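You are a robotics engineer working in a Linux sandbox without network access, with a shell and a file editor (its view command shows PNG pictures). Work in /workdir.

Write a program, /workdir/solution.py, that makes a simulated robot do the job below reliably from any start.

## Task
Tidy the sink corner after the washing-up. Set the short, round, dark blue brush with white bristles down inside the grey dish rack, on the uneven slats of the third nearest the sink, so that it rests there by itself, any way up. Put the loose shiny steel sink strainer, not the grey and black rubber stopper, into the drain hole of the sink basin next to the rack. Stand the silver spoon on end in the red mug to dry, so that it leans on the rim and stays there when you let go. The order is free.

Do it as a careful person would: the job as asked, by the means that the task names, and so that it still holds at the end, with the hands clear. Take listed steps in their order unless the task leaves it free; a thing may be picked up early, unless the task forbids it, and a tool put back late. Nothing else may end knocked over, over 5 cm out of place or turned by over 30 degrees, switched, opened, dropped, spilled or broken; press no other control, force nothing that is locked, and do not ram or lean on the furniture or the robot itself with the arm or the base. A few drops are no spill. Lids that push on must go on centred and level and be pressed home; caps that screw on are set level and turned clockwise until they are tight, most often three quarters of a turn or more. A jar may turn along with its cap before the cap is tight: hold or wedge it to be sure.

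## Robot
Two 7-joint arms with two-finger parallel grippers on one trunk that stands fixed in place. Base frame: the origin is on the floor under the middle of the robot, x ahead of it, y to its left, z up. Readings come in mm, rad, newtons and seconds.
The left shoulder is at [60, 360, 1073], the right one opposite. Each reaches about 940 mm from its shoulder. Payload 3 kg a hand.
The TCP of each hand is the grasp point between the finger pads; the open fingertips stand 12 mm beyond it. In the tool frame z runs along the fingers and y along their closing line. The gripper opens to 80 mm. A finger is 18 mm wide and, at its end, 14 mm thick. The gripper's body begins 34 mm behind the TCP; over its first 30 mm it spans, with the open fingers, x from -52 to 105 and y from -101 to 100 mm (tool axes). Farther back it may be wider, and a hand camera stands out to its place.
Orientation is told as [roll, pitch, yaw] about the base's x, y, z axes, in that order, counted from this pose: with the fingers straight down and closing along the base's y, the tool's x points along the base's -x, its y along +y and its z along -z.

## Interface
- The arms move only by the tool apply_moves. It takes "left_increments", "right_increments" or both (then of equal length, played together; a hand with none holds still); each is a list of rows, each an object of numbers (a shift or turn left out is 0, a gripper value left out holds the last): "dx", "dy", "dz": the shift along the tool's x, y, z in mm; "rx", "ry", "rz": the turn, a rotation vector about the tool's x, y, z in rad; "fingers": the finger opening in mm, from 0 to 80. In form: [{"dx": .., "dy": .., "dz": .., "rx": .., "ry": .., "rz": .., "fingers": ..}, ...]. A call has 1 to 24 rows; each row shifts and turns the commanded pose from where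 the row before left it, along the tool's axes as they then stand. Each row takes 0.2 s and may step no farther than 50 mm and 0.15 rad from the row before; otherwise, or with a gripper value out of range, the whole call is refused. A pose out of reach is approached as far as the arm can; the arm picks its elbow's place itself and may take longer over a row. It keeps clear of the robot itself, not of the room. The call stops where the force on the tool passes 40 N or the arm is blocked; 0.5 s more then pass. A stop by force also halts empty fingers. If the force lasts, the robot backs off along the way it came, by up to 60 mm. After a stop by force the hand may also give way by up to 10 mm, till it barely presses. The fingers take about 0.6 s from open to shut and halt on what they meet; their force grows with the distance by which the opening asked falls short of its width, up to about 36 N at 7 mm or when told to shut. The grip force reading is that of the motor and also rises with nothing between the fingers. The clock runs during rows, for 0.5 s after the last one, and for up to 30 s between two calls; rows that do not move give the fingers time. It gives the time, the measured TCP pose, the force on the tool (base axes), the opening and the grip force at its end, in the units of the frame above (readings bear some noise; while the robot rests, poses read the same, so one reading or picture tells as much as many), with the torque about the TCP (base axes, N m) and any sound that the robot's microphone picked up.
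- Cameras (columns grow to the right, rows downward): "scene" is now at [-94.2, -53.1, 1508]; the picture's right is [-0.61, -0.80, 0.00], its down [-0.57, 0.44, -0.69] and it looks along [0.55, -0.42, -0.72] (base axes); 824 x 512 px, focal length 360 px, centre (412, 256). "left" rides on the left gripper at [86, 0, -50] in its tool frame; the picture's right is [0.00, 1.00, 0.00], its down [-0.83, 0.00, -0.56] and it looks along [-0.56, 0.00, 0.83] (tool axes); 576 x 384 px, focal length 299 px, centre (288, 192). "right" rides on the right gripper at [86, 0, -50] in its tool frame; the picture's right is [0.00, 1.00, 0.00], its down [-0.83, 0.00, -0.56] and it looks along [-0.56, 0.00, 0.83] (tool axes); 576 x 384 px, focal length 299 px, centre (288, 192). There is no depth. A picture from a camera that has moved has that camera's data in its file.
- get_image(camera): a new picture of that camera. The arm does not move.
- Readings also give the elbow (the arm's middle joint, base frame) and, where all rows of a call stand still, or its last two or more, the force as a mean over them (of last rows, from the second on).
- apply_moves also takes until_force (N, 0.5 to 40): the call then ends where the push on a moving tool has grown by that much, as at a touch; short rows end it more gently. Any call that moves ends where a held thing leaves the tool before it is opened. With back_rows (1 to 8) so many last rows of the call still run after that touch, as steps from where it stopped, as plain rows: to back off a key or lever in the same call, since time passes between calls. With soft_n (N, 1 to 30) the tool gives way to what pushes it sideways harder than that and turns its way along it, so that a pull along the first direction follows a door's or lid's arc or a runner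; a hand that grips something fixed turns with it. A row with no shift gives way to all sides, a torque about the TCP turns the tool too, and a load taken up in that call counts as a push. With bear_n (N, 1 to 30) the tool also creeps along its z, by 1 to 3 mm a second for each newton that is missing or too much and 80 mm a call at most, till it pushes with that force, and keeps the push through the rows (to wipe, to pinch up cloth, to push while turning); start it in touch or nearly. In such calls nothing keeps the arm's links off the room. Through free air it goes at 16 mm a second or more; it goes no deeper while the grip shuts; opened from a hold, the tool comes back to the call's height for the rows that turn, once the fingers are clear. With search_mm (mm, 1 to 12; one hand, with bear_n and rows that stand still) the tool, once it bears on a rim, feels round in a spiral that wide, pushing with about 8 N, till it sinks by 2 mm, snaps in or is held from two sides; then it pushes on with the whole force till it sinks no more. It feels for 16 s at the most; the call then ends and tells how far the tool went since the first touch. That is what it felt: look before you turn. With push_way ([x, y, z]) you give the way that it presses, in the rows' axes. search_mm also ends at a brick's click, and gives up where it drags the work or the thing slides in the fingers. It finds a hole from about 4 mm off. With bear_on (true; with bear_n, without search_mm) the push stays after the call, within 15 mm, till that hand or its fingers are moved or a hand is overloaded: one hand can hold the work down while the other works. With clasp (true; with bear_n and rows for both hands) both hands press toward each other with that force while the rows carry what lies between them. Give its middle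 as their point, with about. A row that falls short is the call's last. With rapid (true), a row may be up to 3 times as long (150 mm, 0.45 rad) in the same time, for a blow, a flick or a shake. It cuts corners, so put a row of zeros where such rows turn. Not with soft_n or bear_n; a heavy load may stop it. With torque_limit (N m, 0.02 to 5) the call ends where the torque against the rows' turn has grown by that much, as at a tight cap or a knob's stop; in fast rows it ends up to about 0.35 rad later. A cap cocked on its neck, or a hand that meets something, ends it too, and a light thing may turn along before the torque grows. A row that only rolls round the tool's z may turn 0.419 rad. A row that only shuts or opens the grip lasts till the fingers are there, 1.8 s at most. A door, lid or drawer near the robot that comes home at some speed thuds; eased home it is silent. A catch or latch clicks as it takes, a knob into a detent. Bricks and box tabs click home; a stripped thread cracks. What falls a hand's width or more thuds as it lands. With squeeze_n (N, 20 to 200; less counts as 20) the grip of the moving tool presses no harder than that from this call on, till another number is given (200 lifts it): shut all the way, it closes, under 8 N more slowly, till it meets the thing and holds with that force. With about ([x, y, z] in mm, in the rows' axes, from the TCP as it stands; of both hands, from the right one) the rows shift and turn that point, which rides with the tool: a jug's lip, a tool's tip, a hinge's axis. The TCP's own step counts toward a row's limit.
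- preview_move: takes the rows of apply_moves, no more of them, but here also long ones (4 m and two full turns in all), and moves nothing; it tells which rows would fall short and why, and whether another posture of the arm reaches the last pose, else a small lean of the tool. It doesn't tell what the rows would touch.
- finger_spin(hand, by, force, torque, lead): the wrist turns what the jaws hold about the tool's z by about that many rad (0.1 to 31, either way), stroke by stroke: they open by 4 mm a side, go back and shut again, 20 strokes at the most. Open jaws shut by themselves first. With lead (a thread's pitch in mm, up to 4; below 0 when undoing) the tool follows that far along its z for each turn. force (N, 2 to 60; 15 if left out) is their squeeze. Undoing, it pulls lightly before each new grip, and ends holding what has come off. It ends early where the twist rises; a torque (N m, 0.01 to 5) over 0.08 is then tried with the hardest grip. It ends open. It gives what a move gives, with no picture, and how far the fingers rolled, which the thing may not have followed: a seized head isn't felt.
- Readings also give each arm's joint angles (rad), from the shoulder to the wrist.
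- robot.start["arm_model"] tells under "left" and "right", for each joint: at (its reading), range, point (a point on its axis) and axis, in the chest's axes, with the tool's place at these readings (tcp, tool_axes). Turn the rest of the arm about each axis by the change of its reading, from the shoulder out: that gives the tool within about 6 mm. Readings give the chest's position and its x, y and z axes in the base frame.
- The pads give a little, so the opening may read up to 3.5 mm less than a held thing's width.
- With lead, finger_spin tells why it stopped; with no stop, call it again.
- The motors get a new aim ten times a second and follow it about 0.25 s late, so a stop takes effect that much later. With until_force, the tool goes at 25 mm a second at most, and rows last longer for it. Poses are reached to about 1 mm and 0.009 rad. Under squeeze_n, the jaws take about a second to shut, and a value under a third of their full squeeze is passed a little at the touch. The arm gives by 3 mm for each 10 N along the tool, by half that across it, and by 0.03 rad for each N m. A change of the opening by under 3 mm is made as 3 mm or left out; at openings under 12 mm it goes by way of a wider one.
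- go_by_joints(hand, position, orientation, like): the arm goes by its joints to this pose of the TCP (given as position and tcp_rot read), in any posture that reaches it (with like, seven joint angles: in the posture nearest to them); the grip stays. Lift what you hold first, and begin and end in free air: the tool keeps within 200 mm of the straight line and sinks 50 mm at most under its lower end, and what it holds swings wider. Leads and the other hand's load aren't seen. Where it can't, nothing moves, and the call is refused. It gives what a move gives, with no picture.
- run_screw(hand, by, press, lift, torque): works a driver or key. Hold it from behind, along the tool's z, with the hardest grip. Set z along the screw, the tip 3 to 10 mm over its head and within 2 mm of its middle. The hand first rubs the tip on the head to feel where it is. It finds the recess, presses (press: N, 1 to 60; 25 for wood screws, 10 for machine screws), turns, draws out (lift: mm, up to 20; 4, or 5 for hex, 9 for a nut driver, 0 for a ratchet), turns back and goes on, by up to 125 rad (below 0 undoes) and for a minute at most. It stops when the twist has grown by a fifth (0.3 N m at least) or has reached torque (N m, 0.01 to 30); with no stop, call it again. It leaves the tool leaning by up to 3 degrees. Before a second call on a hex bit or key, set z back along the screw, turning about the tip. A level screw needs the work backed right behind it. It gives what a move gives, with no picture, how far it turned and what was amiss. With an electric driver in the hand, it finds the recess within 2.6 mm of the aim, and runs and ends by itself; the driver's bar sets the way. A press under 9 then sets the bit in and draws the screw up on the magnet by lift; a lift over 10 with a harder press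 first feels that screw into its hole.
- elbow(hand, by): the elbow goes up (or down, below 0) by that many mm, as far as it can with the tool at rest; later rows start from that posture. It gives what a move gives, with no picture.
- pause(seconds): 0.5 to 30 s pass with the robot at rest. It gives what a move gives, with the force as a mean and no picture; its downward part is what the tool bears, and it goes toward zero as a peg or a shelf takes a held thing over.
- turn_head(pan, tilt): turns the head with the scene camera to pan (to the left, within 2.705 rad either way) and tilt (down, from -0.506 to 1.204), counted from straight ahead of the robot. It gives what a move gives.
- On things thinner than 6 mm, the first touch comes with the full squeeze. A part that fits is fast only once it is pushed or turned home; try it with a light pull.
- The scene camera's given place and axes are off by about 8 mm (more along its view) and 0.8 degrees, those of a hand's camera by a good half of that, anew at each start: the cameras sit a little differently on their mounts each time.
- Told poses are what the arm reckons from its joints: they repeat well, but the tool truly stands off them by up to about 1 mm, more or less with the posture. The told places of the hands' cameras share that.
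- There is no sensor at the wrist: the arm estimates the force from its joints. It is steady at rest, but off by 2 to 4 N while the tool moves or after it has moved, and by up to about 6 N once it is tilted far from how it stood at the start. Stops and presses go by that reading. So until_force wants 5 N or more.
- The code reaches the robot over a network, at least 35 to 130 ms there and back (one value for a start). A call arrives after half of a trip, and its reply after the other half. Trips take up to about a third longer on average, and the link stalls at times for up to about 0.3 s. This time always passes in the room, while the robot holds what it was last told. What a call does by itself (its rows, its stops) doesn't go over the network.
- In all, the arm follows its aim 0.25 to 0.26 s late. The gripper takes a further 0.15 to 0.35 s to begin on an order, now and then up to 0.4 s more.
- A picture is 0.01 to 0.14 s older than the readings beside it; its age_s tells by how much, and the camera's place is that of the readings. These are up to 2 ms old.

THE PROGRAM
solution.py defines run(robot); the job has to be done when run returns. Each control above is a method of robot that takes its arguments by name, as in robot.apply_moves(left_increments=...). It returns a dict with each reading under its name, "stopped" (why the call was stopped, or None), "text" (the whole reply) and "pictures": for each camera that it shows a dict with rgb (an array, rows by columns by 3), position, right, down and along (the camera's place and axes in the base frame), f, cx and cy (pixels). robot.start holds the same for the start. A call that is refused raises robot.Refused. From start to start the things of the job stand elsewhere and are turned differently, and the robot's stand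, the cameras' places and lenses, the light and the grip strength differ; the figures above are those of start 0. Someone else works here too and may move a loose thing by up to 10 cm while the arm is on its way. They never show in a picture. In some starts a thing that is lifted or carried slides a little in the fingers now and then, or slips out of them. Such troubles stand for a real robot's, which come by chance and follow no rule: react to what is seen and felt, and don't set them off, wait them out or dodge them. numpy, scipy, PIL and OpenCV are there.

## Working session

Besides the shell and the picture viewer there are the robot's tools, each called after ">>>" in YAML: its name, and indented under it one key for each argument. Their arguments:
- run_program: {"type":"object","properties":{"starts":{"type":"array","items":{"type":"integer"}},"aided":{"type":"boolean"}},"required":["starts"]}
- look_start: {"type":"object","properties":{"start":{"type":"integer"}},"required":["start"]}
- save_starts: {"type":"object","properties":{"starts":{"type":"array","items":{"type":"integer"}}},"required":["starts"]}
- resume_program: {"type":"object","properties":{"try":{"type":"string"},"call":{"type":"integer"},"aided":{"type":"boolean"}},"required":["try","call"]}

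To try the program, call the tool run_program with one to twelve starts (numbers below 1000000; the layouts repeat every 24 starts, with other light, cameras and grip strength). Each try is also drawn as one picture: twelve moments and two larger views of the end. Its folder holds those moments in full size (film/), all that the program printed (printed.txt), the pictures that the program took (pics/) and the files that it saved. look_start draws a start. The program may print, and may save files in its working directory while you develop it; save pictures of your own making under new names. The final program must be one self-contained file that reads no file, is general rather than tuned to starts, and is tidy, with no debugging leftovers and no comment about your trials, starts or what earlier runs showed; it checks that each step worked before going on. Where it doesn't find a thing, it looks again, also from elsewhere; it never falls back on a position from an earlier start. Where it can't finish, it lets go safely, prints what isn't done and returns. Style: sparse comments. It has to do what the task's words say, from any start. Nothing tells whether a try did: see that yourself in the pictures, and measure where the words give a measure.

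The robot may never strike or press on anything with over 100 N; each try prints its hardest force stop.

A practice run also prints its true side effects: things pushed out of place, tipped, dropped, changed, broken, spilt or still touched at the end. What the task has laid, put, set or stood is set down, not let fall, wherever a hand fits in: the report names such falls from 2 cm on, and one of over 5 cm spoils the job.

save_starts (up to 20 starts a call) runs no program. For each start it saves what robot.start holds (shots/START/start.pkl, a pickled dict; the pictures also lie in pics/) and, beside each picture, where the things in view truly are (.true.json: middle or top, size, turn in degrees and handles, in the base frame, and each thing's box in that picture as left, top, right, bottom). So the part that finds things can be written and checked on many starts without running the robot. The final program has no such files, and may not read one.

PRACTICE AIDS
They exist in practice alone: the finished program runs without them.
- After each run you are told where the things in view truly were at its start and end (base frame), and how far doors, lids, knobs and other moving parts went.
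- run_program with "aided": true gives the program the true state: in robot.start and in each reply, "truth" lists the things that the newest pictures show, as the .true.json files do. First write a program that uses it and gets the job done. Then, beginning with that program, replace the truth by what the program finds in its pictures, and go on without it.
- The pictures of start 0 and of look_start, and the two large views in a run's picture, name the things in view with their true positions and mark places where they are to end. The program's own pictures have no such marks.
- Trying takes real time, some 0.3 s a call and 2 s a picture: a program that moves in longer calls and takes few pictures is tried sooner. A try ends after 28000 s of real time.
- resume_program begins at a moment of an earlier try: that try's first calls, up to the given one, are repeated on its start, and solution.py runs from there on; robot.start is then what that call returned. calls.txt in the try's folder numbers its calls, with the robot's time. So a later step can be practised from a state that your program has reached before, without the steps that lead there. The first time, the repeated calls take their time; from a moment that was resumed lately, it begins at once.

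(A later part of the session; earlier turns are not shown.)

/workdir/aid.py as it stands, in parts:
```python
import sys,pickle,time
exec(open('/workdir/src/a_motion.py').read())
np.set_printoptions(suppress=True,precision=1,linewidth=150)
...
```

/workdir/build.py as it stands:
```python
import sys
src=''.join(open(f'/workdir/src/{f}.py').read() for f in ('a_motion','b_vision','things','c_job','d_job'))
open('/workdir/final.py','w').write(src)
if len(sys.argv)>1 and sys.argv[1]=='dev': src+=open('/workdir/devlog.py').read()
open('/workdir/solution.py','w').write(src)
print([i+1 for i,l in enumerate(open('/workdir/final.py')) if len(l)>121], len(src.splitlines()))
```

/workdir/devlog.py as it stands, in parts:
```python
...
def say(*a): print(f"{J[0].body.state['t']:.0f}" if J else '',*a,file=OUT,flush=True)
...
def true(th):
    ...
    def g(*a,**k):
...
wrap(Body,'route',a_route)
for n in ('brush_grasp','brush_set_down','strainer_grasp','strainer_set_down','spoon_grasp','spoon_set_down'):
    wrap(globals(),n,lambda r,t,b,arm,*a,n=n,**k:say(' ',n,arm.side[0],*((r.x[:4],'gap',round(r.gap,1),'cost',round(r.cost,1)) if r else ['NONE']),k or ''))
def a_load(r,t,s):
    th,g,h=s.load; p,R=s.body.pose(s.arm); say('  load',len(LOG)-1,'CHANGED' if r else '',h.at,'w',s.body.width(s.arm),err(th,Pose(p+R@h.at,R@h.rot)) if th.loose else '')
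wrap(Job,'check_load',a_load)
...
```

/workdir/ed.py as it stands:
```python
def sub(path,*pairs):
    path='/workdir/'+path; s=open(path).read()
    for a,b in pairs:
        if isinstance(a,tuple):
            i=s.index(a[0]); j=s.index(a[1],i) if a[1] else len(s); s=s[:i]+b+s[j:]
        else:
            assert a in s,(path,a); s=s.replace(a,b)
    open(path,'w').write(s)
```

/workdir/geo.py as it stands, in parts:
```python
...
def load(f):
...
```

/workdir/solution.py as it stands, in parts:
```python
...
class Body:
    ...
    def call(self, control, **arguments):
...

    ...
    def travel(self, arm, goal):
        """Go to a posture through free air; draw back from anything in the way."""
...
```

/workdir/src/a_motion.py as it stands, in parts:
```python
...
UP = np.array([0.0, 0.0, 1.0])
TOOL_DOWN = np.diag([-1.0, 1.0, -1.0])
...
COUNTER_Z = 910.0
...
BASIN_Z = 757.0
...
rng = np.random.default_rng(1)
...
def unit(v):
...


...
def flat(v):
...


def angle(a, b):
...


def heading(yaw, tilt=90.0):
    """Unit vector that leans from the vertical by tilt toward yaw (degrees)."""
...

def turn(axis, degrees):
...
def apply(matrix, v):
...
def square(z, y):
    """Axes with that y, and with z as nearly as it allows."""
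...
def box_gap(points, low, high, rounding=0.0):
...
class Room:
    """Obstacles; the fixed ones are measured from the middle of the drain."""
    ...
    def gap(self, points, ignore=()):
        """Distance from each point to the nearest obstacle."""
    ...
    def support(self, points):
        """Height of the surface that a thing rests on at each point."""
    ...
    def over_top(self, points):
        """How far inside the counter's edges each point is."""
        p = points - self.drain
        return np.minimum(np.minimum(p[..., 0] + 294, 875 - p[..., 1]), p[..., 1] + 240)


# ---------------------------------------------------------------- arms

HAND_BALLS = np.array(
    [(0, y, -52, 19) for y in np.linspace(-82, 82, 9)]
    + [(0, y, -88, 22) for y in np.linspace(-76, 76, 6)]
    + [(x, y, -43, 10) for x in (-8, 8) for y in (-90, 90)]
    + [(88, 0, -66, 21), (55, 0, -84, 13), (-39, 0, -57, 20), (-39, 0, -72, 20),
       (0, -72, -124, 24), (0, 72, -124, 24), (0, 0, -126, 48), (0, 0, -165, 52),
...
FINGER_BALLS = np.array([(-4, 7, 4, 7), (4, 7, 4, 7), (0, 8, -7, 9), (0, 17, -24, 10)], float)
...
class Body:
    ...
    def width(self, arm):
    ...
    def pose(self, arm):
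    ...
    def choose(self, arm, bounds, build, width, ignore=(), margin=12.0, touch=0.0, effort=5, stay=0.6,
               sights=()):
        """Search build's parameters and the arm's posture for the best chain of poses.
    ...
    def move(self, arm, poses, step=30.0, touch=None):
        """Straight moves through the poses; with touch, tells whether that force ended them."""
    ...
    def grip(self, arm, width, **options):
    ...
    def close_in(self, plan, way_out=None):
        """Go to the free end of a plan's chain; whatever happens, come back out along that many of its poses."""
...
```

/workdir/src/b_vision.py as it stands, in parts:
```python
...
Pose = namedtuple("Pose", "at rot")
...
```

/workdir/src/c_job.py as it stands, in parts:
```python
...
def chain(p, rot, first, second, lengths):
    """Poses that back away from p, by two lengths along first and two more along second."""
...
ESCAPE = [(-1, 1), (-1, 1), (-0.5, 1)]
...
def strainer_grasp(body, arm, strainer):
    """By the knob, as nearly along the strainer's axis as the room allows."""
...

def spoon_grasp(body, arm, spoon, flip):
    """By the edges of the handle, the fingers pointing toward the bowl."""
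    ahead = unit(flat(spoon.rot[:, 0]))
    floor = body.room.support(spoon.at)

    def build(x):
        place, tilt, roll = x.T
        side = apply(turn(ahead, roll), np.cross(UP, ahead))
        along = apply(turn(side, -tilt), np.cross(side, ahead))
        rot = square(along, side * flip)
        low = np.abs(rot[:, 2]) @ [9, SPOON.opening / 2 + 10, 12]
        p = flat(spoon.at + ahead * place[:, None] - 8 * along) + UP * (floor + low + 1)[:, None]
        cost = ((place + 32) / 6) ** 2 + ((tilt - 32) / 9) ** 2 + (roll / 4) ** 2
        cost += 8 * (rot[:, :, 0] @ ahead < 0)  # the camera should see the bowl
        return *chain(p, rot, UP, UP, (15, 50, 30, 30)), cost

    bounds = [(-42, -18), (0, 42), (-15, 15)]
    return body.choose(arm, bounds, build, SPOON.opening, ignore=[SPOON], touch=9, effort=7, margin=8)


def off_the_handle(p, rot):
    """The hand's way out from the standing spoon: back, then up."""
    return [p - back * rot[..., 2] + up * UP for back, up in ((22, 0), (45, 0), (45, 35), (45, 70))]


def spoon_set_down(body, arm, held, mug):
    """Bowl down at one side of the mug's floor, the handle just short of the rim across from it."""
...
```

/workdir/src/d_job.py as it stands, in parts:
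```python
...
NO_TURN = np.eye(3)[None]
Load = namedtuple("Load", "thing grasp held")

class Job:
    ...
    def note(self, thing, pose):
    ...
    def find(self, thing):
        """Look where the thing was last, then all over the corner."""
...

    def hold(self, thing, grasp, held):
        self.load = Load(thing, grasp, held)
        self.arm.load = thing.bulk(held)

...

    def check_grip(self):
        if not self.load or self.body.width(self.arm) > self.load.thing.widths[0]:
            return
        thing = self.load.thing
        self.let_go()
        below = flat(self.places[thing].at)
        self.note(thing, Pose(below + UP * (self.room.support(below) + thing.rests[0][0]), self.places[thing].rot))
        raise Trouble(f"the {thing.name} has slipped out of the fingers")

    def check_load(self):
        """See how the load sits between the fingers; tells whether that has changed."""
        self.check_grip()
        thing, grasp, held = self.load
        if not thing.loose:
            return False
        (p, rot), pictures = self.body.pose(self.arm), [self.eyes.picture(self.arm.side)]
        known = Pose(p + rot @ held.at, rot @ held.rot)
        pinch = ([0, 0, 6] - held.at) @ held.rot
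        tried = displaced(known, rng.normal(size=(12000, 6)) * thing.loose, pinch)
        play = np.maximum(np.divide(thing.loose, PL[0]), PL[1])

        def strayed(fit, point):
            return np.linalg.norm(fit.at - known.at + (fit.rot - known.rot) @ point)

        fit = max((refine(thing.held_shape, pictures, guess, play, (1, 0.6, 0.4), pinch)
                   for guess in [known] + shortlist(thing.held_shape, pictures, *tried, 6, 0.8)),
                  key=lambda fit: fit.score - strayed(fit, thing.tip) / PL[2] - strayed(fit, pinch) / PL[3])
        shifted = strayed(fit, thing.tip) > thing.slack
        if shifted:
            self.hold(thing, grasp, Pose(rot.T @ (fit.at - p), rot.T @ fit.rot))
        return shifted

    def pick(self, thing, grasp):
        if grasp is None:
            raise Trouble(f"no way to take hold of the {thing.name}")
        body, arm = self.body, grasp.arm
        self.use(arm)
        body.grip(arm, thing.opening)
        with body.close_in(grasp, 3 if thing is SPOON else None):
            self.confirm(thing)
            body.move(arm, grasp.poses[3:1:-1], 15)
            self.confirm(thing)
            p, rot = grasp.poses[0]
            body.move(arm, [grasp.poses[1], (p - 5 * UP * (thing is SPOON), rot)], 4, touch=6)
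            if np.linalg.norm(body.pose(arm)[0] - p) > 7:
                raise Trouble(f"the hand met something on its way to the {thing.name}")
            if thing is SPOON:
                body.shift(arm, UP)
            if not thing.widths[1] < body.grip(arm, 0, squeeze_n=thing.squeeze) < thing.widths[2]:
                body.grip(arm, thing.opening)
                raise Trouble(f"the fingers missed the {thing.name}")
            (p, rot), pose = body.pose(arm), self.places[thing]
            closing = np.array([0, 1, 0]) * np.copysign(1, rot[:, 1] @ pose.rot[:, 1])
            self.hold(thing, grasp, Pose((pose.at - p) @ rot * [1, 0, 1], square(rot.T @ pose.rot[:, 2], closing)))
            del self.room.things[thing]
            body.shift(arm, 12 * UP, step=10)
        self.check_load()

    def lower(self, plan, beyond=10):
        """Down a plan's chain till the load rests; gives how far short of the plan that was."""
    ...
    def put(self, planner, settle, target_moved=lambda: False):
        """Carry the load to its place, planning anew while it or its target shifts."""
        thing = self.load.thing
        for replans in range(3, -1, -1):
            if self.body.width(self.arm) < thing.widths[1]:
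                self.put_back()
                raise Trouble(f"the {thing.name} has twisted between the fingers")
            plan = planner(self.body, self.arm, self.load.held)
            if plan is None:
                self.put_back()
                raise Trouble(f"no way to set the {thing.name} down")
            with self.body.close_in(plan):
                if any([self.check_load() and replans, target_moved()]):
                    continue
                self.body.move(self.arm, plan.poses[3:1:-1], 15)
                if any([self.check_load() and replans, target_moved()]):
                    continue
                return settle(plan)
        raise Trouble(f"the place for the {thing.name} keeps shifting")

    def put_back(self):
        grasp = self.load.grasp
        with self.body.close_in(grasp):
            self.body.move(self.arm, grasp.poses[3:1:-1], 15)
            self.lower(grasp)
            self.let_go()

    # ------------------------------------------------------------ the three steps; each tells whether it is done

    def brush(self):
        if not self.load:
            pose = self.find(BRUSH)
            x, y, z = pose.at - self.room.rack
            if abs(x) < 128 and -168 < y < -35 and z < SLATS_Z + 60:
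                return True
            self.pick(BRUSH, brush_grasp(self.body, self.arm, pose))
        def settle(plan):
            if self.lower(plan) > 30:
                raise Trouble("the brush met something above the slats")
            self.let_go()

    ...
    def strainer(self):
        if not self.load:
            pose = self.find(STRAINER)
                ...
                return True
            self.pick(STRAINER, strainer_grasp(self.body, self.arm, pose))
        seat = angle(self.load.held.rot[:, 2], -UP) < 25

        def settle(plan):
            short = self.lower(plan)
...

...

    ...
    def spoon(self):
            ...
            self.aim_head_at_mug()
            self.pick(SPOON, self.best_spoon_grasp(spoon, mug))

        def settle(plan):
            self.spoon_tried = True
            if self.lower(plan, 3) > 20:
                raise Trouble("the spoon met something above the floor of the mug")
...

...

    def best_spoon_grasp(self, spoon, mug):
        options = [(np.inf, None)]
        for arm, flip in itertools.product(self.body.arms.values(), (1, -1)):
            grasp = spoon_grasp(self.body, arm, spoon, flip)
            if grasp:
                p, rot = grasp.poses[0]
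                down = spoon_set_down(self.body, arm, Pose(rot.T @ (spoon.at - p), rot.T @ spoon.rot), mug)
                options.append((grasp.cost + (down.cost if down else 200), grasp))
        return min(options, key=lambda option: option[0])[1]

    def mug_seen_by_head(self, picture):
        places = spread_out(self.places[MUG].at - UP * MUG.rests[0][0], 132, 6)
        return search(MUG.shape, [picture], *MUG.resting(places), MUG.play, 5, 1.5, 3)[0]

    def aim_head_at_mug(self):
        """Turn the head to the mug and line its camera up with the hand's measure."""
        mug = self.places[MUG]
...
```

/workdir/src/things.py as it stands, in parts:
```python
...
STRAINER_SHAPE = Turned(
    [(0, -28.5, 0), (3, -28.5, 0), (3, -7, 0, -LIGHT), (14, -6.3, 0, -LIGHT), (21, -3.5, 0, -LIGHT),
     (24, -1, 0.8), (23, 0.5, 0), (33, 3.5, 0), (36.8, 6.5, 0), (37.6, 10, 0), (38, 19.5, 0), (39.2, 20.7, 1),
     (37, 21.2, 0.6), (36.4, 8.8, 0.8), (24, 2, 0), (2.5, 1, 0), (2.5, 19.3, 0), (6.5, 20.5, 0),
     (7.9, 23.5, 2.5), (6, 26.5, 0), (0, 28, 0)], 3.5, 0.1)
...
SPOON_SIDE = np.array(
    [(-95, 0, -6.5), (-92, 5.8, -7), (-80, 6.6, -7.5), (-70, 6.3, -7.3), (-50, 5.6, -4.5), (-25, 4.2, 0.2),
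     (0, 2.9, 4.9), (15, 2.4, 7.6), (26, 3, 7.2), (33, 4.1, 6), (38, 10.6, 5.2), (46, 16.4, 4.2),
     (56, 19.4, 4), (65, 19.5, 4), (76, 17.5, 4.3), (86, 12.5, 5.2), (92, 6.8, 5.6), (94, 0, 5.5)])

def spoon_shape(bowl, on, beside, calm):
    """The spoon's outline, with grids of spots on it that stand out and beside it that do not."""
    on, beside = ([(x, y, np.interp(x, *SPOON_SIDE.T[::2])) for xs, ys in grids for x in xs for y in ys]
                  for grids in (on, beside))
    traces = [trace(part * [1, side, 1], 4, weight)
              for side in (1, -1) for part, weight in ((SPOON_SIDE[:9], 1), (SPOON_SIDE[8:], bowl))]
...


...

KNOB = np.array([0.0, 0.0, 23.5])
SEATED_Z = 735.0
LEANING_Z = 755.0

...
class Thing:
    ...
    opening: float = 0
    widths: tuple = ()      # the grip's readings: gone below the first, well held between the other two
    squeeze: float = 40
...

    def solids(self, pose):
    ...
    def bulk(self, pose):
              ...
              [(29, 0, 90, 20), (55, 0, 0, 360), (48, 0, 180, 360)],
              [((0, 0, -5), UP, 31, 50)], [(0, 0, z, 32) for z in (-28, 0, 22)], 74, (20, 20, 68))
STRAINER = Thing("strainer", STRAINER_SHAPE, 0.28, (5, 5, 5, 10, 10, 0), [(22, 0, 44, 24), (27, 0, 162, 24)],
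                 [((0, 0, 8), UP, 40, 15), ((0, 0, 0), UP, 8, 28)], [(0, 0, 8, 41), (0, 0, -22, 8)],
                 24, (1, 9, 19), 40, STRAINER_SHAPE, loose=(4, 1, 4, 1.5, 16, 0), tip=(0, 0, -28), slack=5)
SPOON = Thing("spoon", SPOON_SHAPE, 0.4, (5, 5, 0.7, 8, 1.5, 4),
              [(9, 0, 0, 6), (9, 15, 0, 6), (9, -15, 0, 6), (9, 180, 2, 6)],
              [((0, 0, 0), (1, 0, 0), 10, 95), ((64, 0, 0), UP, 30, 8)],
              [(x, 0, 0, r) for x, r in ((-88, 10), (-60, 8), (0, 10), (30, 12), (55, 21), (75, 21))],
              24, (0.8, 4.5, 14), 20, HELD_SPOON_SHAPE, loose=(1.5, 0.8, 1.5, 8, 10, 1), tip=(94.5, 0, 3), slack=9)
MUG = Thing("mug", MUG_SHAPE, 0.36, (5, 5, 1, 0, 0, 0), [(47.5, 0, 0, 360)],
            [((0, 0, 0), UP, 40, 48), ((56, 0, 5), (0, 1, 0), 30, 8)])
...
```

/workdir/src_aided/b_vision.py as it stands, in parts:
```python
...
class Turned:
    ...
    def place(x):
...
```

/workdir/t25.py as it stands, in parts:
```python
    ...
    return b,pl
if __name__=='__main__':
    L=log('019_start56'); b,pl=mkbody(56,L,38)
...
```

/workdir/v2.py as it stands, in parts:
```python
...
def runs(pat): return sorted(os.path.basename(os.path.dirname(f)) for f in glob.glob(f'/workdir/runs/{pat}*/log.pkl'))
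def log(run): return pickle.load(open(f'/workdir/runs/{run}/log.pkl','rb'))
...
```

```bash
cd /workdir && sed -i 's/np.divide(thing.loose, PL\[0\]), PL\[1\]/np.divide(thing.loose, 4), 0.4/; s#/ PL\[2\]#/ 1000#; s#/ PL\[3\]#/ 100#' src/d_job.py && cat > t47.py <<'E'
exec(open('t25.py').read().split("if __name__")[0])
import json
def layout(k):
    T={}
    for f in glob.glob(f'/workdir/shots/{k}/pics/*.true.json'):
        d=json.load(open(f)); 
        for t in (d if isinstance(d,list) else d['things']):
            if 'centre' in t: T[t['name']]=t
    return T
STAND={0:(559,-549),1:(509,-499),6:(509,-499),2:(559,-199),23:(559,-199),3:(509,-599),13:(509,-599),4:(659,-299),5:(609,-349),17:(609,-349),9:(559,-399),11:(509,-449),12:(559,-499),22:(559,-499),14:(659,-399),18:(659,-399)}
STAND.update({k:(509,-349) for k in (7,16,20,21)}); STAND.update({k:(509,-549) for k in (8,10,15,19)})
LAY={}
for r in runs('01[6-9]')+runs('029'):
    L=log(r)
    if not isinstance(L,dict) or 'log' not in L: continue
    k=int(r.split('start')[1])%24
    for e in L['log']:
        if 'spoon' in e.get('known',{}) and 'mug' in e['known']: LAY.setdefault(k,e['known']); break
for k in range(24):
    if k not in LAY:
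        T=layout(k)
        if 'spoon' in T and 'mug' in T: LAY[k]=T
out={}
for k,T in sorted(LAY.items()):
    D=np.r_[STAND[k],0.]; s=T['spoon']; C=np.array(s['centre'],float); x=unit(flat(C-s['handles'][0])); m=T['mug']
    out[k]=(D,(C,square(UP,np.cross(UP,x))),(np.array(m['centre'])-18.5*heading(m['yaw']),turn(UP,m['yaw'])))
    print(k,(C-D)[:2],round(np.degrees(np.arctan2(x[1],x[0]))),(out[k][2][0]-D)[:2].round(),m['yaw'],[ (np.array(t['centre'])-D,t['size'],t['yaw']) for n,t in T.items() if 'towel' in n][:k<3])
pickle.dump(out,open('/workdir/layouts.pkl','wb'))
E
python t47.py
```

```text
Traceback (most recent call last):
  File "/workdir/t47.py", line 27, in <module>
    print(k,(C-D)[:2],round(np.degrees(np.arctan2(x[1],x[0]))),(out[k][2][0]-D)[:2].round(),m['yaw'],[ (np.array(t['centre'])-D,t['size'],t['yaw']) for n,t in T.items() if 'towel' in n][:k<3])
                                                                                                                                ~^^^^^^^^
KeyError: 'size'
```

```bash
cd /workdir && sed -i "s/\[ (np.array(t\['centre'\])-D,t\['size'\],t\['yaw'\]) for n,t in T.items() if 'towel' in n\]\[:k<3\]/[(np.array(t['centre'])-D)[:2] for n,t in T.items() if 'towel' in n]/" t47.py && python t47.py
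```

```text
0 [-178.  527.] -11 [-170.  363.] 80.0 [array([-78., 774.])]
1 [-216.  504.] 11 [-161.  340.] 114.0 [array([-78., 774.])]
2 [-190.  567.] -160 [-215.  288.] 72.0 [array([-78., 774.])]
3 [-172.  571.] -173 [-262.  337.] 84.0 [array([-78., 774.])]
4 [-175.  540.] 118 [-253.  323.] -68.0 [array([-78., 774.])]
5 [-209.  617.] -167 [-231.  377.] 66.0 [array([-78., 774.])]
6 [-236.  550.] -103 [-187.  383.] -23.0 []
7 [-223.  583.] -23 [-210.  403.] -53.0 [array([-78., 774.])]
8 [-181.  469.] 22 [-195.  284.] 102.0 []
9 [-219.  570.] -7 [-224.  361.] -144.0 [array([-78., 774.])]
10 [-211.  515.] 162 [-173.  307.] 65.0 [array([-78., 774.])]
11 [-217.  588.] 155 [-229.  283.] 126.0 [array([-78., 774.])]
12 [-175.  605.] 18 [-220.  329.] 52.0 []
13 [-208.  593.] 37 [-224.  350.] -66.0 [array([-78., 774.])]
14 [-241.  642.] -92 [-224.  365.] -87.0 [array([-78., 774.])]
15 [-173.  579.] 160 [-231.  436.] 170.0 [array([-78., 774.])]
16 [-164.  503.] 72 [-198.  309.] 130.0 []
17 [-157.  526.] -110 [-211.  314.] 93.0 []
18 [-178.  478.] 61 [-213.  281.] 35.0 [array([-78., 774.])]
19 [-196.  545.] 72 [-176.  345.] -172.0 [array([-78., 774.])]
20 [-204.  561.] 83 [-222.  282.] 76.0 []
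21 [-189.  468.] 133 [-189.  320.] -90.0 []
22 [-184.  486.] 146 [-220.  347.] -99.0 [array([-78., 774.])]
23 [-216.  460.] 178 [-165.  289.] 168.0 [array([-78., 774.])]
```

```bash
cd /workdir && cat > t48.py <<'E'
exec(open('t25.py').read().split("if __name__")[0])
LAY=pickle.load(open('layouts.pkl','rb'))
def hand(width):
    f=FINGER_BALLS+[0,width/2,0,0]; return np.vstack([HAND_BALLS,f,f*[1,-1,1,1]])
def handgap(room,p,rot,width):
    own=hand(width); g=room.gap(p[:,None]+own[:,:3]@rot.swapaxes(1,2),[SPOON])-own[:,3]; g[:,len(HAND_BALLS):]+=9; return g.min(1)
def pinch(room,sp,b,n=1500):
    ahead=sp.rot[:,0]; place,tilt,roll,flip=rng.uniform(*np.array(b+[(-1,1)],float).T,(n,4)).T
    side=apply(turn(ahead,roll),np.cross(UP,ahead)); along=apply(turn(side,-tilt),np.cross(side,ahead)); rot=square(along,side*np.sign(flip)[:,None])
    low=np.abs(rot[:,2])@[9,22,12]; p=flat(sp.at+ahead*place[:,None]-8*along)+UP*(910+low+1)[:,None]
    return (handgap(room,p,rot,24)>4).mean()
def cases(n,slip=False):
    for k,(D,sp,mug) in LAY.items():
        room=Room(D); mug=Pose(*mug); room.things[MUG]=MUG.solids(mug); c=0
        for _ in range(300):
            if slip: s=Pose(flat(mug.at+(sp[0]-mug.at)*rng.uniform(0,1)+np.r_[rng.normal(size=2)*50,0])+UP*919,turn(UP,rng.uniform(0,360)))
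            else: s=Pose(sp[0]+heading(rng.uniform(0,360))*rng.uniform(45,100),turn(UP,rng.uniform(-9,9))@sp[1])
            B=SPOON.bulk(s); g=(room.gap(B[:,:3]+20*UP)-B[:,3]); rel=B[:,:3]-D
            if (room.over_top(B[:,:3])<0).any() or (room.gap(flat(B[:,:3])+UP*945)-B[:,3]<(0 if slip else 10)).any() or (not slip and ((rel[:,1]>675)&(rel[:,0]>-210)).any()): continue
            yield k,room,s,mug; c+=1
            if c==n: break
if __name__=='__main__':
  for slip in (False,True):
    R=[]
    for k,room,s,mug in cases(12,slip):
        R.append((pinch(room,s,[(-42,-18),(0,42),(-15,15)])>0,pinch(room,s,[(-50,25),(-55,55),(-15,15)])>0,pinch(room,s,[(-50,25),(-60,60),(-30,30)])>0))
    print(slip,len(R),np.mean(R,0)*100)
E
python t48.py
```

```text
False 288 [88.5 94.8 98.3]
True 288 [74.3 93.1 95.8]
```

```bash
cd /workdir && cp -r src src_029b && cat > /tmp/e.py <<'E'
import sys; sys.path.insert(0,'/workdir')
from ed import sub
sub('src/things.py',
 ("    widths: tuple = ()      # the grip's readings: gone below the first, well held between the other two","    widths: tuple = ()      # the grip reads between these two while it holds the thing"),
 ("74, (20, 20, 68))","74, (20, 68))"),("(1, 9, 19)","(1, 19)"),("(0.8, 4.5, 14)","(0.8, 16)"),
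 ("KNOB = np.array([0.0, 0.0, 23.5])\n","KNOB = np.array([0.0, 0.0, 23.5])\nPIN = np.array([0.0, 0.0, -21.0])\n"),
 ('''def spoon_shape(''','''def on_spoon(x, y=0):
    return np.stack(np.broadcast_arrays(x, y, np.interp(x, *SPOON_SIDE.T[::2])), -1)


def spoon_shape('''),
 ('''    on, beside = ([(x, y, np.interp(x, *SPOON_SIDE.T[::2])) for xs, ys in grids for x in xs for y in ys]
                  for grids in (on, beside))
''','''    on, beside = ([on_spoon(x, y) for xs, ys in grids for x in xs for y in ys] for grids in (on, beside))
'''))
sub('src/c_job.py',
 (('def spoon_grasp(','def off_the_handle'),'''def pin_grasp(body, arm, strainer):
    """An overturned strainer by its pin, from so far to the side that the hand can tip it back."""
    axis = -strainer.rot[:, 2]

    def build(x):
        off, about, lift = x.T[:3]
        closing = apply(turn(axis, about), strainer.rot[:, 0])
        back = apply(turn(closing, -off), axis)
        first = unit(back + axis * lift[:, None])
        p = strainer.at + strainer.rot @ PIN + 3 * back
        cost = ((off - 70) / 8) ** 2
        return *chain(p, square(-back, closing), first, unit(first + x[:, 3:]), (15, 35, 28, 28)), cost

    bounds = [(20, 70), (-180, 180), (0, 3), *ESCAPE]
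    return body.choose(arm, bounds, build, STRAINER.opening, ignore=[STRAINER], touch=12, effort=14, margin=10)


def strainer_tip_back(body, arm, held):
    """On its edge on the basin's floor, leaning toward the pin, so that it settles the right way up."""
    radii, heights = STRAINER_SHAPE.rh.T

    def build(x):
        yaw, lean, roll, dx, dy = x.T[:5]
        back = heading(yaw, lean)
        rot = turn(UP, yaw) @ turn([0, 1, 0], lean) @ turn(UP, roll) @ TOOL_DOWN
        tilt = np.radians(angle(rot @ held.rot[:, 2], UP))[:, None]
        height = BASIN_Z + 5 + (radii * np.sin(tilt) - heights * np.cos(tilt)).max(1)
        middle = body.room.drain + np.stack([dx, dy, height], 1)
        cost = (np.degrees(tilt[:, 0]) / 75) ** 8 + (np.maximum(100 - np.hypot(dx, dy), 0) / 10) ** 2
        return *chain(middle - rot @ held.at, rot, back, unit(UP + back + x[:, 5:]), (20, 50, 30, 30)), cost

    bounds = [(-180, 180), (20, 75), (-60, 60), (-115, 105), (-95, 110), *ESCAPE]
    return body.choose(arm, bounds, build, 70, touch=8, effort=14, margin=10)


def on_handle(spoon, floor, x, flip):
    """The hand at a place on the lying spoon's handle, tilted and rolled; also how far short the pads' middle stays."""
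    place, tilt, roll = x.T
    ahead = unit(flat(spoon.rot[..., 0]))
    side = apply(turn(ahead, roll), np.cross(UP, ahead))
    along = apply(turn(side, -tilt), np.cross(side, ahead))
    rot = square(along, side * flip)
    handle = spoon.at + apply(spoon.rot, on_spoon(place))
    short = (floor + 1 + np.abs(rot[:, 2]) @ [9, SPOON.opening / 2 + 10, 12] - handle[:, 2]) / -along[:, 2]
    return handle - along * short[:, None], rot, short - 7 * np.abs(np.tan(np.radians(tilt)))


SPOON_HOLD = np.array([-32.0, 32.0, 0.0])


def spoon_grasp(body, arm, spoon, flip, anyhow):
    """By the edges of the handle; unless anyhow will do, the fingers point toward the bowl."""
    def build(x):
        p, rot, short = on_handle(spoon, body.room.support(spoon.at), x, flip)
        cost = (((x - SPOON_HOLD) / ((40, 50, 10) if anyhow else (6, 9, 4))) ** 2).sum(1)
        cost += (np.maximum(short - 6, 0) / 1.2) ** 2
        cost += 8 * (rot[:, :, 0] @ spoon.rot[:, 0] < 0)  # the camera should see the bowl
        first = unit(UP - rot[:, :, 2] * anyhow)
        return *chain(p, rot, first, UP, (15, 50, 30, 30)), cost

    bounds = [(-80, 20), (-60, 60), (-32, 32)] if anyhow else [(-42, -18), (0, 42), (-15, 15)]
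    return body.choose(arm, bounds, build, SPOON.opening, ignore=[SPOON], touch=9, effort=7 + 5 * anyhow, margin=8)


def spoon_in_the_open(body, arm, held, grasp):
    """Flat on the bare counter, where there is room to take it by the best hold."""
    room, (p, rot) = body.room, grasp.poses[0]
    lying = Pose(p + rot @ held.at, rot @ held.rot)

    def build(x):
        spin = turn(UP, x[:, 2])
        spoon = Pose(room.drain + np.c_[x[:, :2], 0 * x[:, 2] + COUNTER_Z + 9], spin @ lying.rot)
        ends = spoon.at[:, None] + flat(spoon.rot[:, None, :, 0]) * np.linspace(-92, 92, 7)[:, None]
        free = np.minimum(room.gap(ends + 45 * UP, [SPOON]), np.minimum(room.over_top(ends), room.off_towel(ends)))
        hand, axes, _ = on_handle(spoon, COUNTER_Z, SPOON_HOLD + 0 * x, -1)
        space = room.gap(hand[:, None] + HAND_BALLS[:, :3] @ axes.swapaxes(1, 2), [SPOON]) - HAND_BALLS[:, 3]
        cost = (np.maximum(35 - free.min(1), 0) / 7) ** 2 + (np.maximum(22 - space.min(1), 0) / 4) ** 2
        cost += (x[:, 2] / 90) ** 2 + np.linalg.norm(spoon.at - lying.at, axis=1) / 60
        down = flat(spoon.at + spin @ (p - lying.at)) + UP * (p[2] - room.support(lying.at) + COUNTER_Z)
        return *chain(down, spin @ rot, UP, UP, (15, 35, 10, 10)), cost

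    bounds = [(-240, -130), (300, 640), (-180, 180)]
    return body.choose(arm, bounds, build, SPOON.opening, ignore=[SPOON], touch=9, effort=9, margin=8)


'''))
sub('src/a_motion.py',
 ('''p[..., 1] + 240)
''','''p[..., 1] + 240)

    def off_towel(self, points):
        return box_gap(np.moveaxis(points - self.drain, -1, 0), (-204, 680, 0), (48, 864, 2000))
'''))
sub('src/d_job.py',
 ('"thing grasp held")','"thing grasp width held")'),
 (('    def hold(self','    def check_grip'),'''    def hold(self, load):
        self.load, self.arm.load = load, load.thing.bulk(load.held)

    def let_go(self, width=None):
        """Open the fingers and note where the load has gone."""
        thing, held = self.load.thing, self.load.held
        p, rot = self.body.pose(self.arm)
        self.load, self.arm.load = None, np.zeros((0, 4))
        self.note(thing, Pose(p + rot @ held.at, rot @ held.rot))
        self.body.grip(self.arm, width or thing.opening)

'''),
 ("        thing, grasp, held = self.load\n","        thing, held = self.load.thing, self.load.held\n"),
 ("self.hold(thing, grasp, Pose(rot.T @ (fit.at - p), rot.T @ fit.rot))","self.hold(self.load._replace(held=Pose(rot.T @ (fit.at - p), rot.T @ fit.rot)))"),
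 ("            if not thing.widths[1] < body.grip(arm, 0, squeeze_n=thing.squeeze) < thing.widths[2]:\n",
  "            width = body.grip(arm, 0, squeeze_n=thing.squeeze)\n            if not thing.widths[0] < width < thing.widths[1]:\n"),
 ("            self.hold(thing, grasp, Pose((pose.at - p) @ rot * [1, 0, 1], square(rot.T @ pose.rot[:, 2], closing)))\n",
  "            held = Pose((pose.at - p) @ rot * [1, 0, 1], square(rot.T @ pose.rot[:, 2], closing))\n            self.hold(Load(thing, grasp, width, held))\n"),
 ("self.body.width(self.arm) < thing.widths[1]:","self.body.width(self.arm) < 0.6 * self.load.width:"),
 (('    def put_back(self','    # ------------------------------------------------------------ the three'),'''    def set_aside(self, plan, width=None):
        """Set the load down on the way, to be taken anew; without a plan, where it was picked up."""
        plan = plan or self.load.grasp
        with self.body.close_in(plan):
            self.check_grip()
            self.body.move(self.arm, plan.poses[3:1:-1], 15)
            self.lower(plan)
            self.let_go(width)

'''),
 ("self.put_back()","self.set_aside(None)"),
 ('''            self.pick(STRAINER, strainer_grasp(self.body, self.arm, pose))
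        seat = angle(self.load.held.rot[:, 2], -UP) < 25
''','''            self.pick(STRAINER, (strainer_grasp if pose.rot[2, 2] > -0.5 else pin_grasp)(self.body, self.arm, pose))
        slant = angle(self.load.held.rot[:, 2], -UP)
        if slant > 100:
            self.set_aside(strainer_tip_back(self.body, self.arm, self.load.held), 70)
            return False
        seat = slant < 25
'''),
 ('''            self.pick(SPOON, self.best_spoon_grasp(spoon, mug))
''','''            grasp, way_round = self.best_spoon_grasp(spoon, mug)
            self.spoon_tried = True
            self.pick(SPOON, grasp)
            if way_round:
                self.set_aside(way_round)
                return False
'''),
 ("            self.spoon_tried = True\n            if self.lower","            if self.lower"),
 (('    def best_spoon_grasp','    def mug_seen_by_head'),'''    def best_spoon_grasp(self, spoon, mug):
        """A grasp that also serves at the mug, or else any grasp and a place where the spoon would lie better."""
        body, detour = self.body, 45
        options = [(np.inf, None, None)]
        for anyhow, arm, flip in itertools.product((False, True), body.arms.values(), (1, -1)):
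            needless = anyhow and min(option[0] for option in options) < detour
            grasp = None if needless else spoon_grasp(body, arm, spoon, flip, anyhow)
            if grasp:
                p, rot = grasp.poses[0]
                held = Pose(rot.T @ (spoon.at - p), rot.T @ spoon.rot)
                down = spoon_in_the_open(body, arm, held, grasp) if anyhow else spoon_set_down(body, arm, held, mug)
                if down:
                    options.append((grasp.cost + down.cost + detour * anyhow, grasp, down if anyhow else None))
        return min(options, key=lambda option: option[0])[1:]

'''))
E
python /tmp/e.py; python build.py; cat > t49.py <<'E'
exec(open('t48.py').read().split("if __name__=='__main__':\n  for slip")[0])
L=log('029_start103')
def mk(k,room):
    st=pickle.load(open(f'/workdir/shots/{k}/start.pkl','rb')); j=Job(types.SimpleNamespace(start=st)); j.room=j.body.room=room
    j.body.state.update({k_:v for k_,v in L['log'][90]['state'].items()}); return j
slip=int(sys.argv[1]); n=0
for k,room,s,mug in cases(12,slip):
    if pinch(room,s,[(-42,-18),(8,42),(-10,10)])>0.01: continue
    n+=1
    if slip and n%2: continue
    j=mk(k,room); j.note(SPOON,s); t=time.time()
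    g,d=j.best_spoon_grasp(s,mug); del room.things[SPOON]
    print(k,(s.at-room.drain)[:2].round(),round(np.degrees(np.arctan2(*s.rot[1::-1,0]))),'mug',(mug.at-room.drain)[:2].round(),g and (g.arm.side[0],g.x.round().tolist(),round(g.gap),round(g.cost)),d and (d.x.round().tolist(),round(d.cost)),f'{time.time()-t:.0f}s',flush=True)
E
export OMP_NUM_THREADS=1 OPENBLAS_NUM_THREADS=1; python t49.py 0 > /tmp/o1 2>&1 & python t49.py 1 > /tmp/o2 2>&1; wait; cat /tmp/o1 /tmp/o2 | sed 's/\.0//g'
```

```text
[] 1646
1 [-166.  514.] 16 mug [-161.  340.] ('r', [-19, 4, -1], 7, 16) None 5s
1 [-169.  506.] 16 mug [-161.  340.] ('l', [-42, 42, -0], 7, 6) None 5s
4 [-121.  569.] 115 mug [-253.  323.] ('l', [20, -33, -23], 7, 11) ([-162, 558, -44], 2) 7s
4 [-125.  597.] 111 mug [-253.  323.] ('l', [20, -32, -23], 7, 10) ([-164, 560, -43], 2) 7s
4 [-148.  500.] 114 mug [-253.  323.] ('l', [17, -17, -7], 8, 4) ([-177, 510, -32], 2) 7s
4 [-158.  492.] 124 mug [-253.  323.] ('l', [-18, 0, -11], 5, 30) None 5s
6 [-149.  534.] -97 mug [-187.  383.] ('r', [0, 1, 20], 8, 6) ([-151, 534, 34], 1) 7s
6 [-161.  580.] -98 mug [-187.  383.] ('r', [-20, 17, 12], 5, 21) None 5s
6 [-162.  580.] -104 mug [-187.  383.] ('r', [-18, 11, 12], 5, 26) None 5s
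6 [-145.  539.] -107 mug [-187.  383.] ('r', [1, -7, 20], 7, 6) ([-149, 538, 45], 1) 7s
8 [-190.  391.] 18 mug [-195.  284.] ('r', [20, -1, -15], 7, 6) ([-200, 429, -68], 2) 7s
8 [-176.  412.] 23 mug [-195.  284.] ('r', [-18, 0, -13], 4, 37) None 5s
8 [-214.  413.] 25 mug [-195.  284.] ('l', [-38, 38, -9], 2, 31) None 5s
8 [-193.  409.] 17 mug [-195.  284.] ('l', [-42, 42, -7], 2, 33) None 4s
8 [-172.  424.] 19 mug [-195.  284.] ('r', [-18, 3, -7], 6, 20) None 5s
10 [-205.  417.] 169 mug [-173.  307.] ('r', [17, 7, 4], 8, 3) ([-206, 447, 82], 2) 7s
10 [-167.  426.] 158 mug [-173.  307.] ('l', [11, -15, 1], 8, 3) ([-216, 520, -41], 3) 7s
10 [-171.  467.] 163 mug [-173.  307.] ('r', [-18, 2, 1], 7, 18) None 3s
15 [-215.  544.] 160 mug [-231.  436.] ('r', [20, -26, 4], 8, 4) ([-203, 589, 134], 4) 7s
15 [-163.  528.] 152 mug [-231.  436.] ('r', [-32, 10, -4], 4, 13) None 4s
15 [-210.  537.] 154 mug [-231.  436.] ('r', [20, -25, 1], 8, 4) ([-204, 588, 140], 4) 7s
15 [-207.  548.] 157 mug [-231.  436.] ('r', [20, -25, 2], 8, 4) ([-223, 630, -48], 3) 7s
16 [-120.  453.] 80 mug [-198.  309.] ('r', [15, 6, -32], 2, 27) ([-147, 500, -23], 15) 7s
16 [-129.  545.] 81 mug [-198.  309.] ('r', [12, 10, -30], 5, 16) ([-146, 547, -22], 5) 7s
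16 [-123.  553.] 81 mug [-198.  309.] ('r', [14, 7, -31], 3, 24) ([-146, 548, -21], 11) 7s
17 [-155.  572.] -102 mug [-211.  314.] ('l', [-18, 5, 15], 3, 39) None 5s
17 [-110.  474.] -102 mug [-211.  314.] ('r', [20, -6, 32], 0, 35) ([-163, 491, 31], 16) 7s
17 [-127.  490.] -101 mug [-211.  314.] ('r', [20, -13, 28], 6, 13) ([-161, 498, 32], 3) 7s
17 [-128.  462.] -103 mug [-211.  314.] ('l', [20, -19, 27], 7, 19) ([-168, 492, 29], 2) 7s
19 [-112.  522.] 79 mug [-176.  345.] None None 5s
19 [-214.  452.] 67 mug [-176.  345.] ('l', [-18, 0, -4], 7, 20) None 5s
19 [-121.  565.] 78 mug [-176.  345.] ('l', [14, 8, -32], 2, 26) ([-147, 566, -19], 13) 7s
19 [-147.  542.] 80 mug [-176.  345.] ('l', [-27, 39, -10], 4, 16) None 5s
19 [-142.  533.] 76 mug [-176.  345.] ('r', [-29, 36, -9], 4, 16) None 5s
20 [-121.  589.] 89 mug [-222.  282.] ('r', [15, 1, -32], 2, 26) ([-146, 566, -30], 14) 7s
20 [-148.  554.] 82 mug [-222.  282.] ('l', [-26, 39, -10], 4, 17) None 6s
20 [-156.  573.] 88 mug [-222.  282.] ('l', [-24, 28, -10], 5, 16) None 5s
21 [-199.  420.] 139 mug [-189.  320.] ('l', [-11, -4, -0], 8, 2) ([-215, 424, 102], 3) 7s
21 [-142.  463.] 127 mug [-189.  320.] ('l', [20, -2, -4], 8, 3) ([-174, 518, -85], 3) 7s
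21 [-146.  427.] 134 mug [-189.  320.] ('l', [10, -9, 1], 8, 3) ([-215, 441, 107], 4) 7s
21 [-153.  551.] 139 mug [-189.  320.] ('l', [-18, 1, -7], 6, 23) None 5s
21 [-163.  534.] 125 mug [-189.  320.] ('l', [-18, 6, -9], 6, 21) None 5s
21 [-150.  556.] 125 mug [-189.  320.] ('l', [20, 13, -6], 8, 3) ([-173, 526, -46], 2) 10s
22 [-203.  429.] 152 mug [-220.  347.] ('r', [20, -28, -1], 8, 4) ([-213, 541, -42], 4) 7s
22 [-210.  443.] 150 mug [-220.  347.] ('l', [13, -18, -1], 8, 3) ([-211, 541, -41], 3) 7s
22 [-226.  437.] 143 mug [-220.  347.] ('l', [-1, -9, 0], 8, 2) ([-220, 541, -31], 3) 7s
22 [-185.  432.] 138 mug [-220.  347.] ('l', [20, -20, -1], 8, 4) ([-203, 540, -32], 3) 7s
22 [-150.  521.] 139 mug [-220.  347.] ('r', [-18, 0, -10], 5, 28) None 3s
23 [-185.  376.] 176 mug [-165.  289.] ('r', [20, -15, 25], 7, 10) ([-215, 427, 65], 3) 8s
23 [-187.  415.] -178 mug [-165.  289.] ('l', [-32, 24, 7], 3, 16) None 4s
23 [-173.  372.] 177 mug [-165.  289.] ('r', [20, -26, 27], 5, 14) ([-215, 430, 64], 6) 7s
23 [-183.  387.] 176 mug [-165.  289.] ('r', [20, -13, 22], 8, 9) ([-214, 429, 66], 3) 7s
23 [-185.  383.] -179 mug [-165.  289.] ('r', [20, -18, 25], 7, 11) ([-215, 428, 60], 3) 7s
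0 [-156.  484.] 116 mug [-170.  363.] ('l', [2, -17, -3], 8, 3) ([-223, 563, -21], 3) 8s
0 [-154.  523.] -117 mug [-170.  363.] ('r', [-18, 0, 15], 3, 43) None 11s
0 [-84. 327.] 93 mug [-170.  363.] ('r', [-53, 60, -0], 6, 19) ([-222, 300, 22], 4) 6s
1 [-134.  396.] -50 mug [-161.  340.] ('r', [-42, 42, 0], 7, 6) None 5s
1 [-190.  476.] 42 mug [-161.  340.] ('r', [-18, 0, -6], 2, 32) None 5s
2 [-192.  441.] 145 mug [-215.  288.] ('l', [-18, 0, 7], 3, 29) None 5s
2 [-135.  303.] 48 mug [-215.  288.] ('l', [10, 12, 24], 4, 21) ([-198, 500, 20], 4) 8s
2 [-232.  427.] 54 mug [-215.  288.] ('l', [-19, -25, 5], 8, 3) ([-188, 498, 11], 2) 7s
3 [-183.  337.] 63 mug [-262.  337.] ('r', [20, -51, -17], 6, 18) ([-217, 544, 34], 6) 7s
3 [-159.  429.] -29 mug [-262.  337.] ('r', [-19, 18, -13], 4, 26) None 5s
3 [-166.  373.] 68 mug [-262.  337.] ('l', [20, -22, -16], 7, 7) ([-173, 526, 11], 4) 7s
4 [-136.  476.] -101 mug [-253.  323.] ('l', [11, -16, 25], 7, 10) ([-152, 488, 38], 2) 7s
5 [-122.  427.] 112 mug [-231.  377.] None None 4s
5 [-186.  469.] 34 mug [-231.  377.] ('r', [-9, -32, -9], 8, 4) ([-199, 524, -87], 3) 7s
6 [-188.  504.] 13 mug [-187.  383.] ('l', [-42, 42, -0], 6, 7) None 5s
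6 [-243.  448.] 95 mug [-187.  383.] ('l', [-4, -12, -3], 8, 2) ([-194, 579, -50], 4) 7s
7 [-212.  462.] 40 mug [-210.  403.] ('l', [7, -31, -5], 8, 4) ([-198, 559, -88], 4) 7s
7 [-184.  456.] 147 mug [-210.  403.] ('r', [20, -45, -7], 8, 14) ([-219, 590, 146], 7) 7s
8 [-190.  397.] 124 mug [-195.  284.] ('l', [4, -13, 1], 8, 3) ([-212, 495, -11], 3) 7s
8 [-288.  363.] 87 mug [-195.  284.] ('l', [20, -19, 1], 8, 4) ([-240, 493, -6], 3) 7s
9 [-198.  436.] 123 mug [-224.  361.] ('l', [7, -13, 0], 8, 3) ([-200, 560, -56], 4) 7s
9 [-229.  439.] 133 mug [-224.  361.] ('l', [1, -15, 4], 8, 3) ([-213, 555, -67], 3) 7s
10 [-193.  408.] 51 mug [-173.  307.] ('r', [20, -28, -3], 8, 4) ([-200, 510, -1], 3) 7s
10 [-183.  401.] -176 mug [-173.  307.] ('l', [20, -31, 25], 5, 13) ([-214, 440, 58], 5) 7s
10 [-232.  301.] -101 mug [-173.  307.] ('l', [20, -24, -2], 0, 29) ([-240, 460, 3], 4) 7s
11 [-195.  329.] 129 mug [-229.  283.] ('r', [-36, 34, -7], 1, 29) None 3s
12 [-144.  357.] 92 mug [-220.  329.] ('r', [-80, 38, -0], 7, 36) ([-177, 441, -121], 4) 7s
13 [-238.  428.] 52 mug [-224.  350.] ('l', [1, -15, -1], 8, 3) ([-219, 543, 16], 3) 7s
14 [-212.  434.] 163 mug [-224.  365.] ('r', [-42, 29, 0], 5, 7) None 4s
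15 [-123.  546.] -93 mug [-231.  436.] ('r', [17, -4, 31], 3, 22) ([-188, 579, 31], 11) 7s
15 [-146.  431.] -114 mug [-231.  436.] ('r', [5, 35, 26], 2, 21) ([-172, 505, 38], 13) 6s
16 [-138.  376.] 113 mug [-198.  309.] ('l', [20, -52, -16], 6, 19) ([-200, 513, -61], 6) 7s
16 [-134.  369.] -80 mug [-198.  309.] ('r', [-35, 35, 15], 0, 70) None 8s
16 [-148.  393.] -33 mug [-198.  309.] ('r', [-52, 48, -0], 5, 13) ([-155, 400, -32], 5) 8s
17 [-215.  433.] 42 mug [-211.  314.] ('l', [-4, -13, -2], 8, 2) ([-178, 525, 10], 3) 7s
17 [-223.  441.] 148 mug [-211.  314.] ('l', [-2, -6, -0], 8, 2) ([-215, 527, -35], 2) 7s
18 [-179.  406.] 19 mug [-213.  281.] ('r', [-18, 9, -15], 0, 48) None 10s
19 [-148.  476.] 146 mug [-176.  345.] ('l', [-0, -4, 1], 8, 2) ([-211, 542, -30], 3) 7s
20 [-202.  391.] 164 mug [-222.  282.] ('r', [-42, 26, 0], 3, 15) None 3s
21 [-146.  462.] 117 mug [-189.  320.] ('r', [7, -27, -8], 8, 5) ([-189, 514, -48], 3) 7s
21 [-123.  313.] 84 mug [-189.  320.] ('l', [-59, 48, -0], 6, 20) ([-185, 541, -34], 9) 7s
22 [-168.  471.] 105 mug [-220.  347.] ('r', [-22, 10, -8], 6, 15) None 6s
22 [-153.  334.] -103 mug [-220.  347.] ('r', [-7, 46, 23], 0, 34) ([-157, 405, 37], 20) 6s
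22 [-216.  441.] 51 mug [-220.  347.] ('r', [-12, -9, -3], 8, 2) ([-204, 447, -104], 2) 7s
23 [-196.  405.] 15 mug [-165.  289.] ('r', [-18, 17, -15], 4, 33) None 3s
23 [-228.  367.] 53 mug [-165.  289.] ('l', [-42, 42, -4], 1, 27) None 4s
```

```bash
cd /workdir && sed -i 's/body, detour = self.body, 45/body, detour = self.body, 30/' src/d_job.py && python - <<'E'
import sys; sys.path.insert(0,'/workdir')
from ed import sub
sub('devlog.py',("'spoon_grasp','spoon_set_down'):","'spoon_grasp','spoon_set_down','spoon_in_the_open','pin_grasp','strainer_tip_back'):"),
 ("th,g,h=s.load;","th,h=s.load.thing,s.load.held;"))
sub('build.py',("open('/workdir/solution.py','w')","for extra in sys.argv[2:]: src+=open(f'/workdir/inject_{extra}.py').read()\nopen('/workdir/solution.py','w')"))
E
cat > inject_spoon.py <<'E'
Job.brush=lambda s:True; Job.strainer=lambda s:True
FORCE=[(20,-25,27),(15,5,-32),(-55,52,0),(10,-45,-15),(20,0,0)]
_best=Job.best_spoon_grasp
def best(s,spoon,mug):
    while FORCE:
        f=FORCE.pop(0); opts=[]
        for sg in (1,-1):
          for arm,flip in itertools.product(s.body.arms.values(),(1,-1)):
            ch=s.body.choose
            s.body.choose=lambda arm,b,*a,**k:ch(arm,[(v-1,v+1) for v in (f[0],f[1],f[2]*sg)],*a,**k)
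            g=spoon_grasp(s.body,arm,spoon,flip,True); del s.body.choose
            if g:
                p,rot=g.poses[0]; d=spoon_in_the_open(s.body,arm,Pose(rot.T@(spoon.at-p),rot.T@spoon.rot),g)
                if d: opts.append((g.cost+d.cost,g,d))
        if opts:
            o=min(opts,key=lambda o:o[0]); say('FORCED',o[1].arm.side,o[1].x,round(o[1].cost),o[2].x,round(o[2].cost)); return o[1:]
    return _best(s,spoon,mug)
Job.best_spoon_grasp=best
E
cat > inject_drop.py <<'E'
Job.brush=lambda s:True; Job.spoon=lambda s:True
import os
DROPS=[4]; R2=np.random.default_rng(int(time.time()*1000)%2**31)
_str=Job.strainer
def drop(s):
    body,arm,held=s.body,s.arm,s.load.held
    tgt=s.room.drain+[R2.uniform(-60,130),R2.uniform(-60,100),R2.uniform(880,960)]; want=R2.uniform(30,130)
    def build(x):
        yaw,lean,roll=x.T[:3]; rot=turn(UP,yaw)@turn([0,1,0],lean)@turn(UP,roll)@TOOL_DOWN
        return (tgt+x[:,3:]-rot@held.at)[:,None],rot[:,None],((angle(rot@held.rot[:,2],UP)-want)/10)**2+(x[:,3:]**2).sum(1)/900
    plan=body.choose(arm,[(-180,180),(0,85),(-180,180),(-50,50),(-50,50),(-50,50)],build,80,margin=25)
    if plan is None: return
    body.travel(arm,plan.q); s.check_grip(); p,rot=body.pose(arm)
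    say('DROP from',p+rot@held.at-s.room.drain,angle(rot@held.rot[:,2],UP).round())
    body.grip(arm,80); body.call('pause',seconds=3); body.grip(arm,0); s.check_grip()
def strainer(s):
    if not s.load and DROPS[0]>0:
        pose=s.find(STRAINER); t=TR['basket strainer']; say('RESTS',np.array(t['centre'])-s.room.drain,t['tilt'],'fit',pose.at-s.room.drain,angle(pose.rot[:,2],UP).round(),round(pose.score,2))
        if pose.rot[2,2]>-0.5:
            s.pick(STRAINER,strainer_grasp(s.body,s.arm,pose)); DROPS[0]-=1; drop(s); return False
    return _str(s)
Job.strainer=strainer
_att=Job.attempt
Job.attempt=lambda s,step:_att(s,step) or (not s.load and _att(s,step))
E
python build.py dev spoon
```

```text
[] 1748
```

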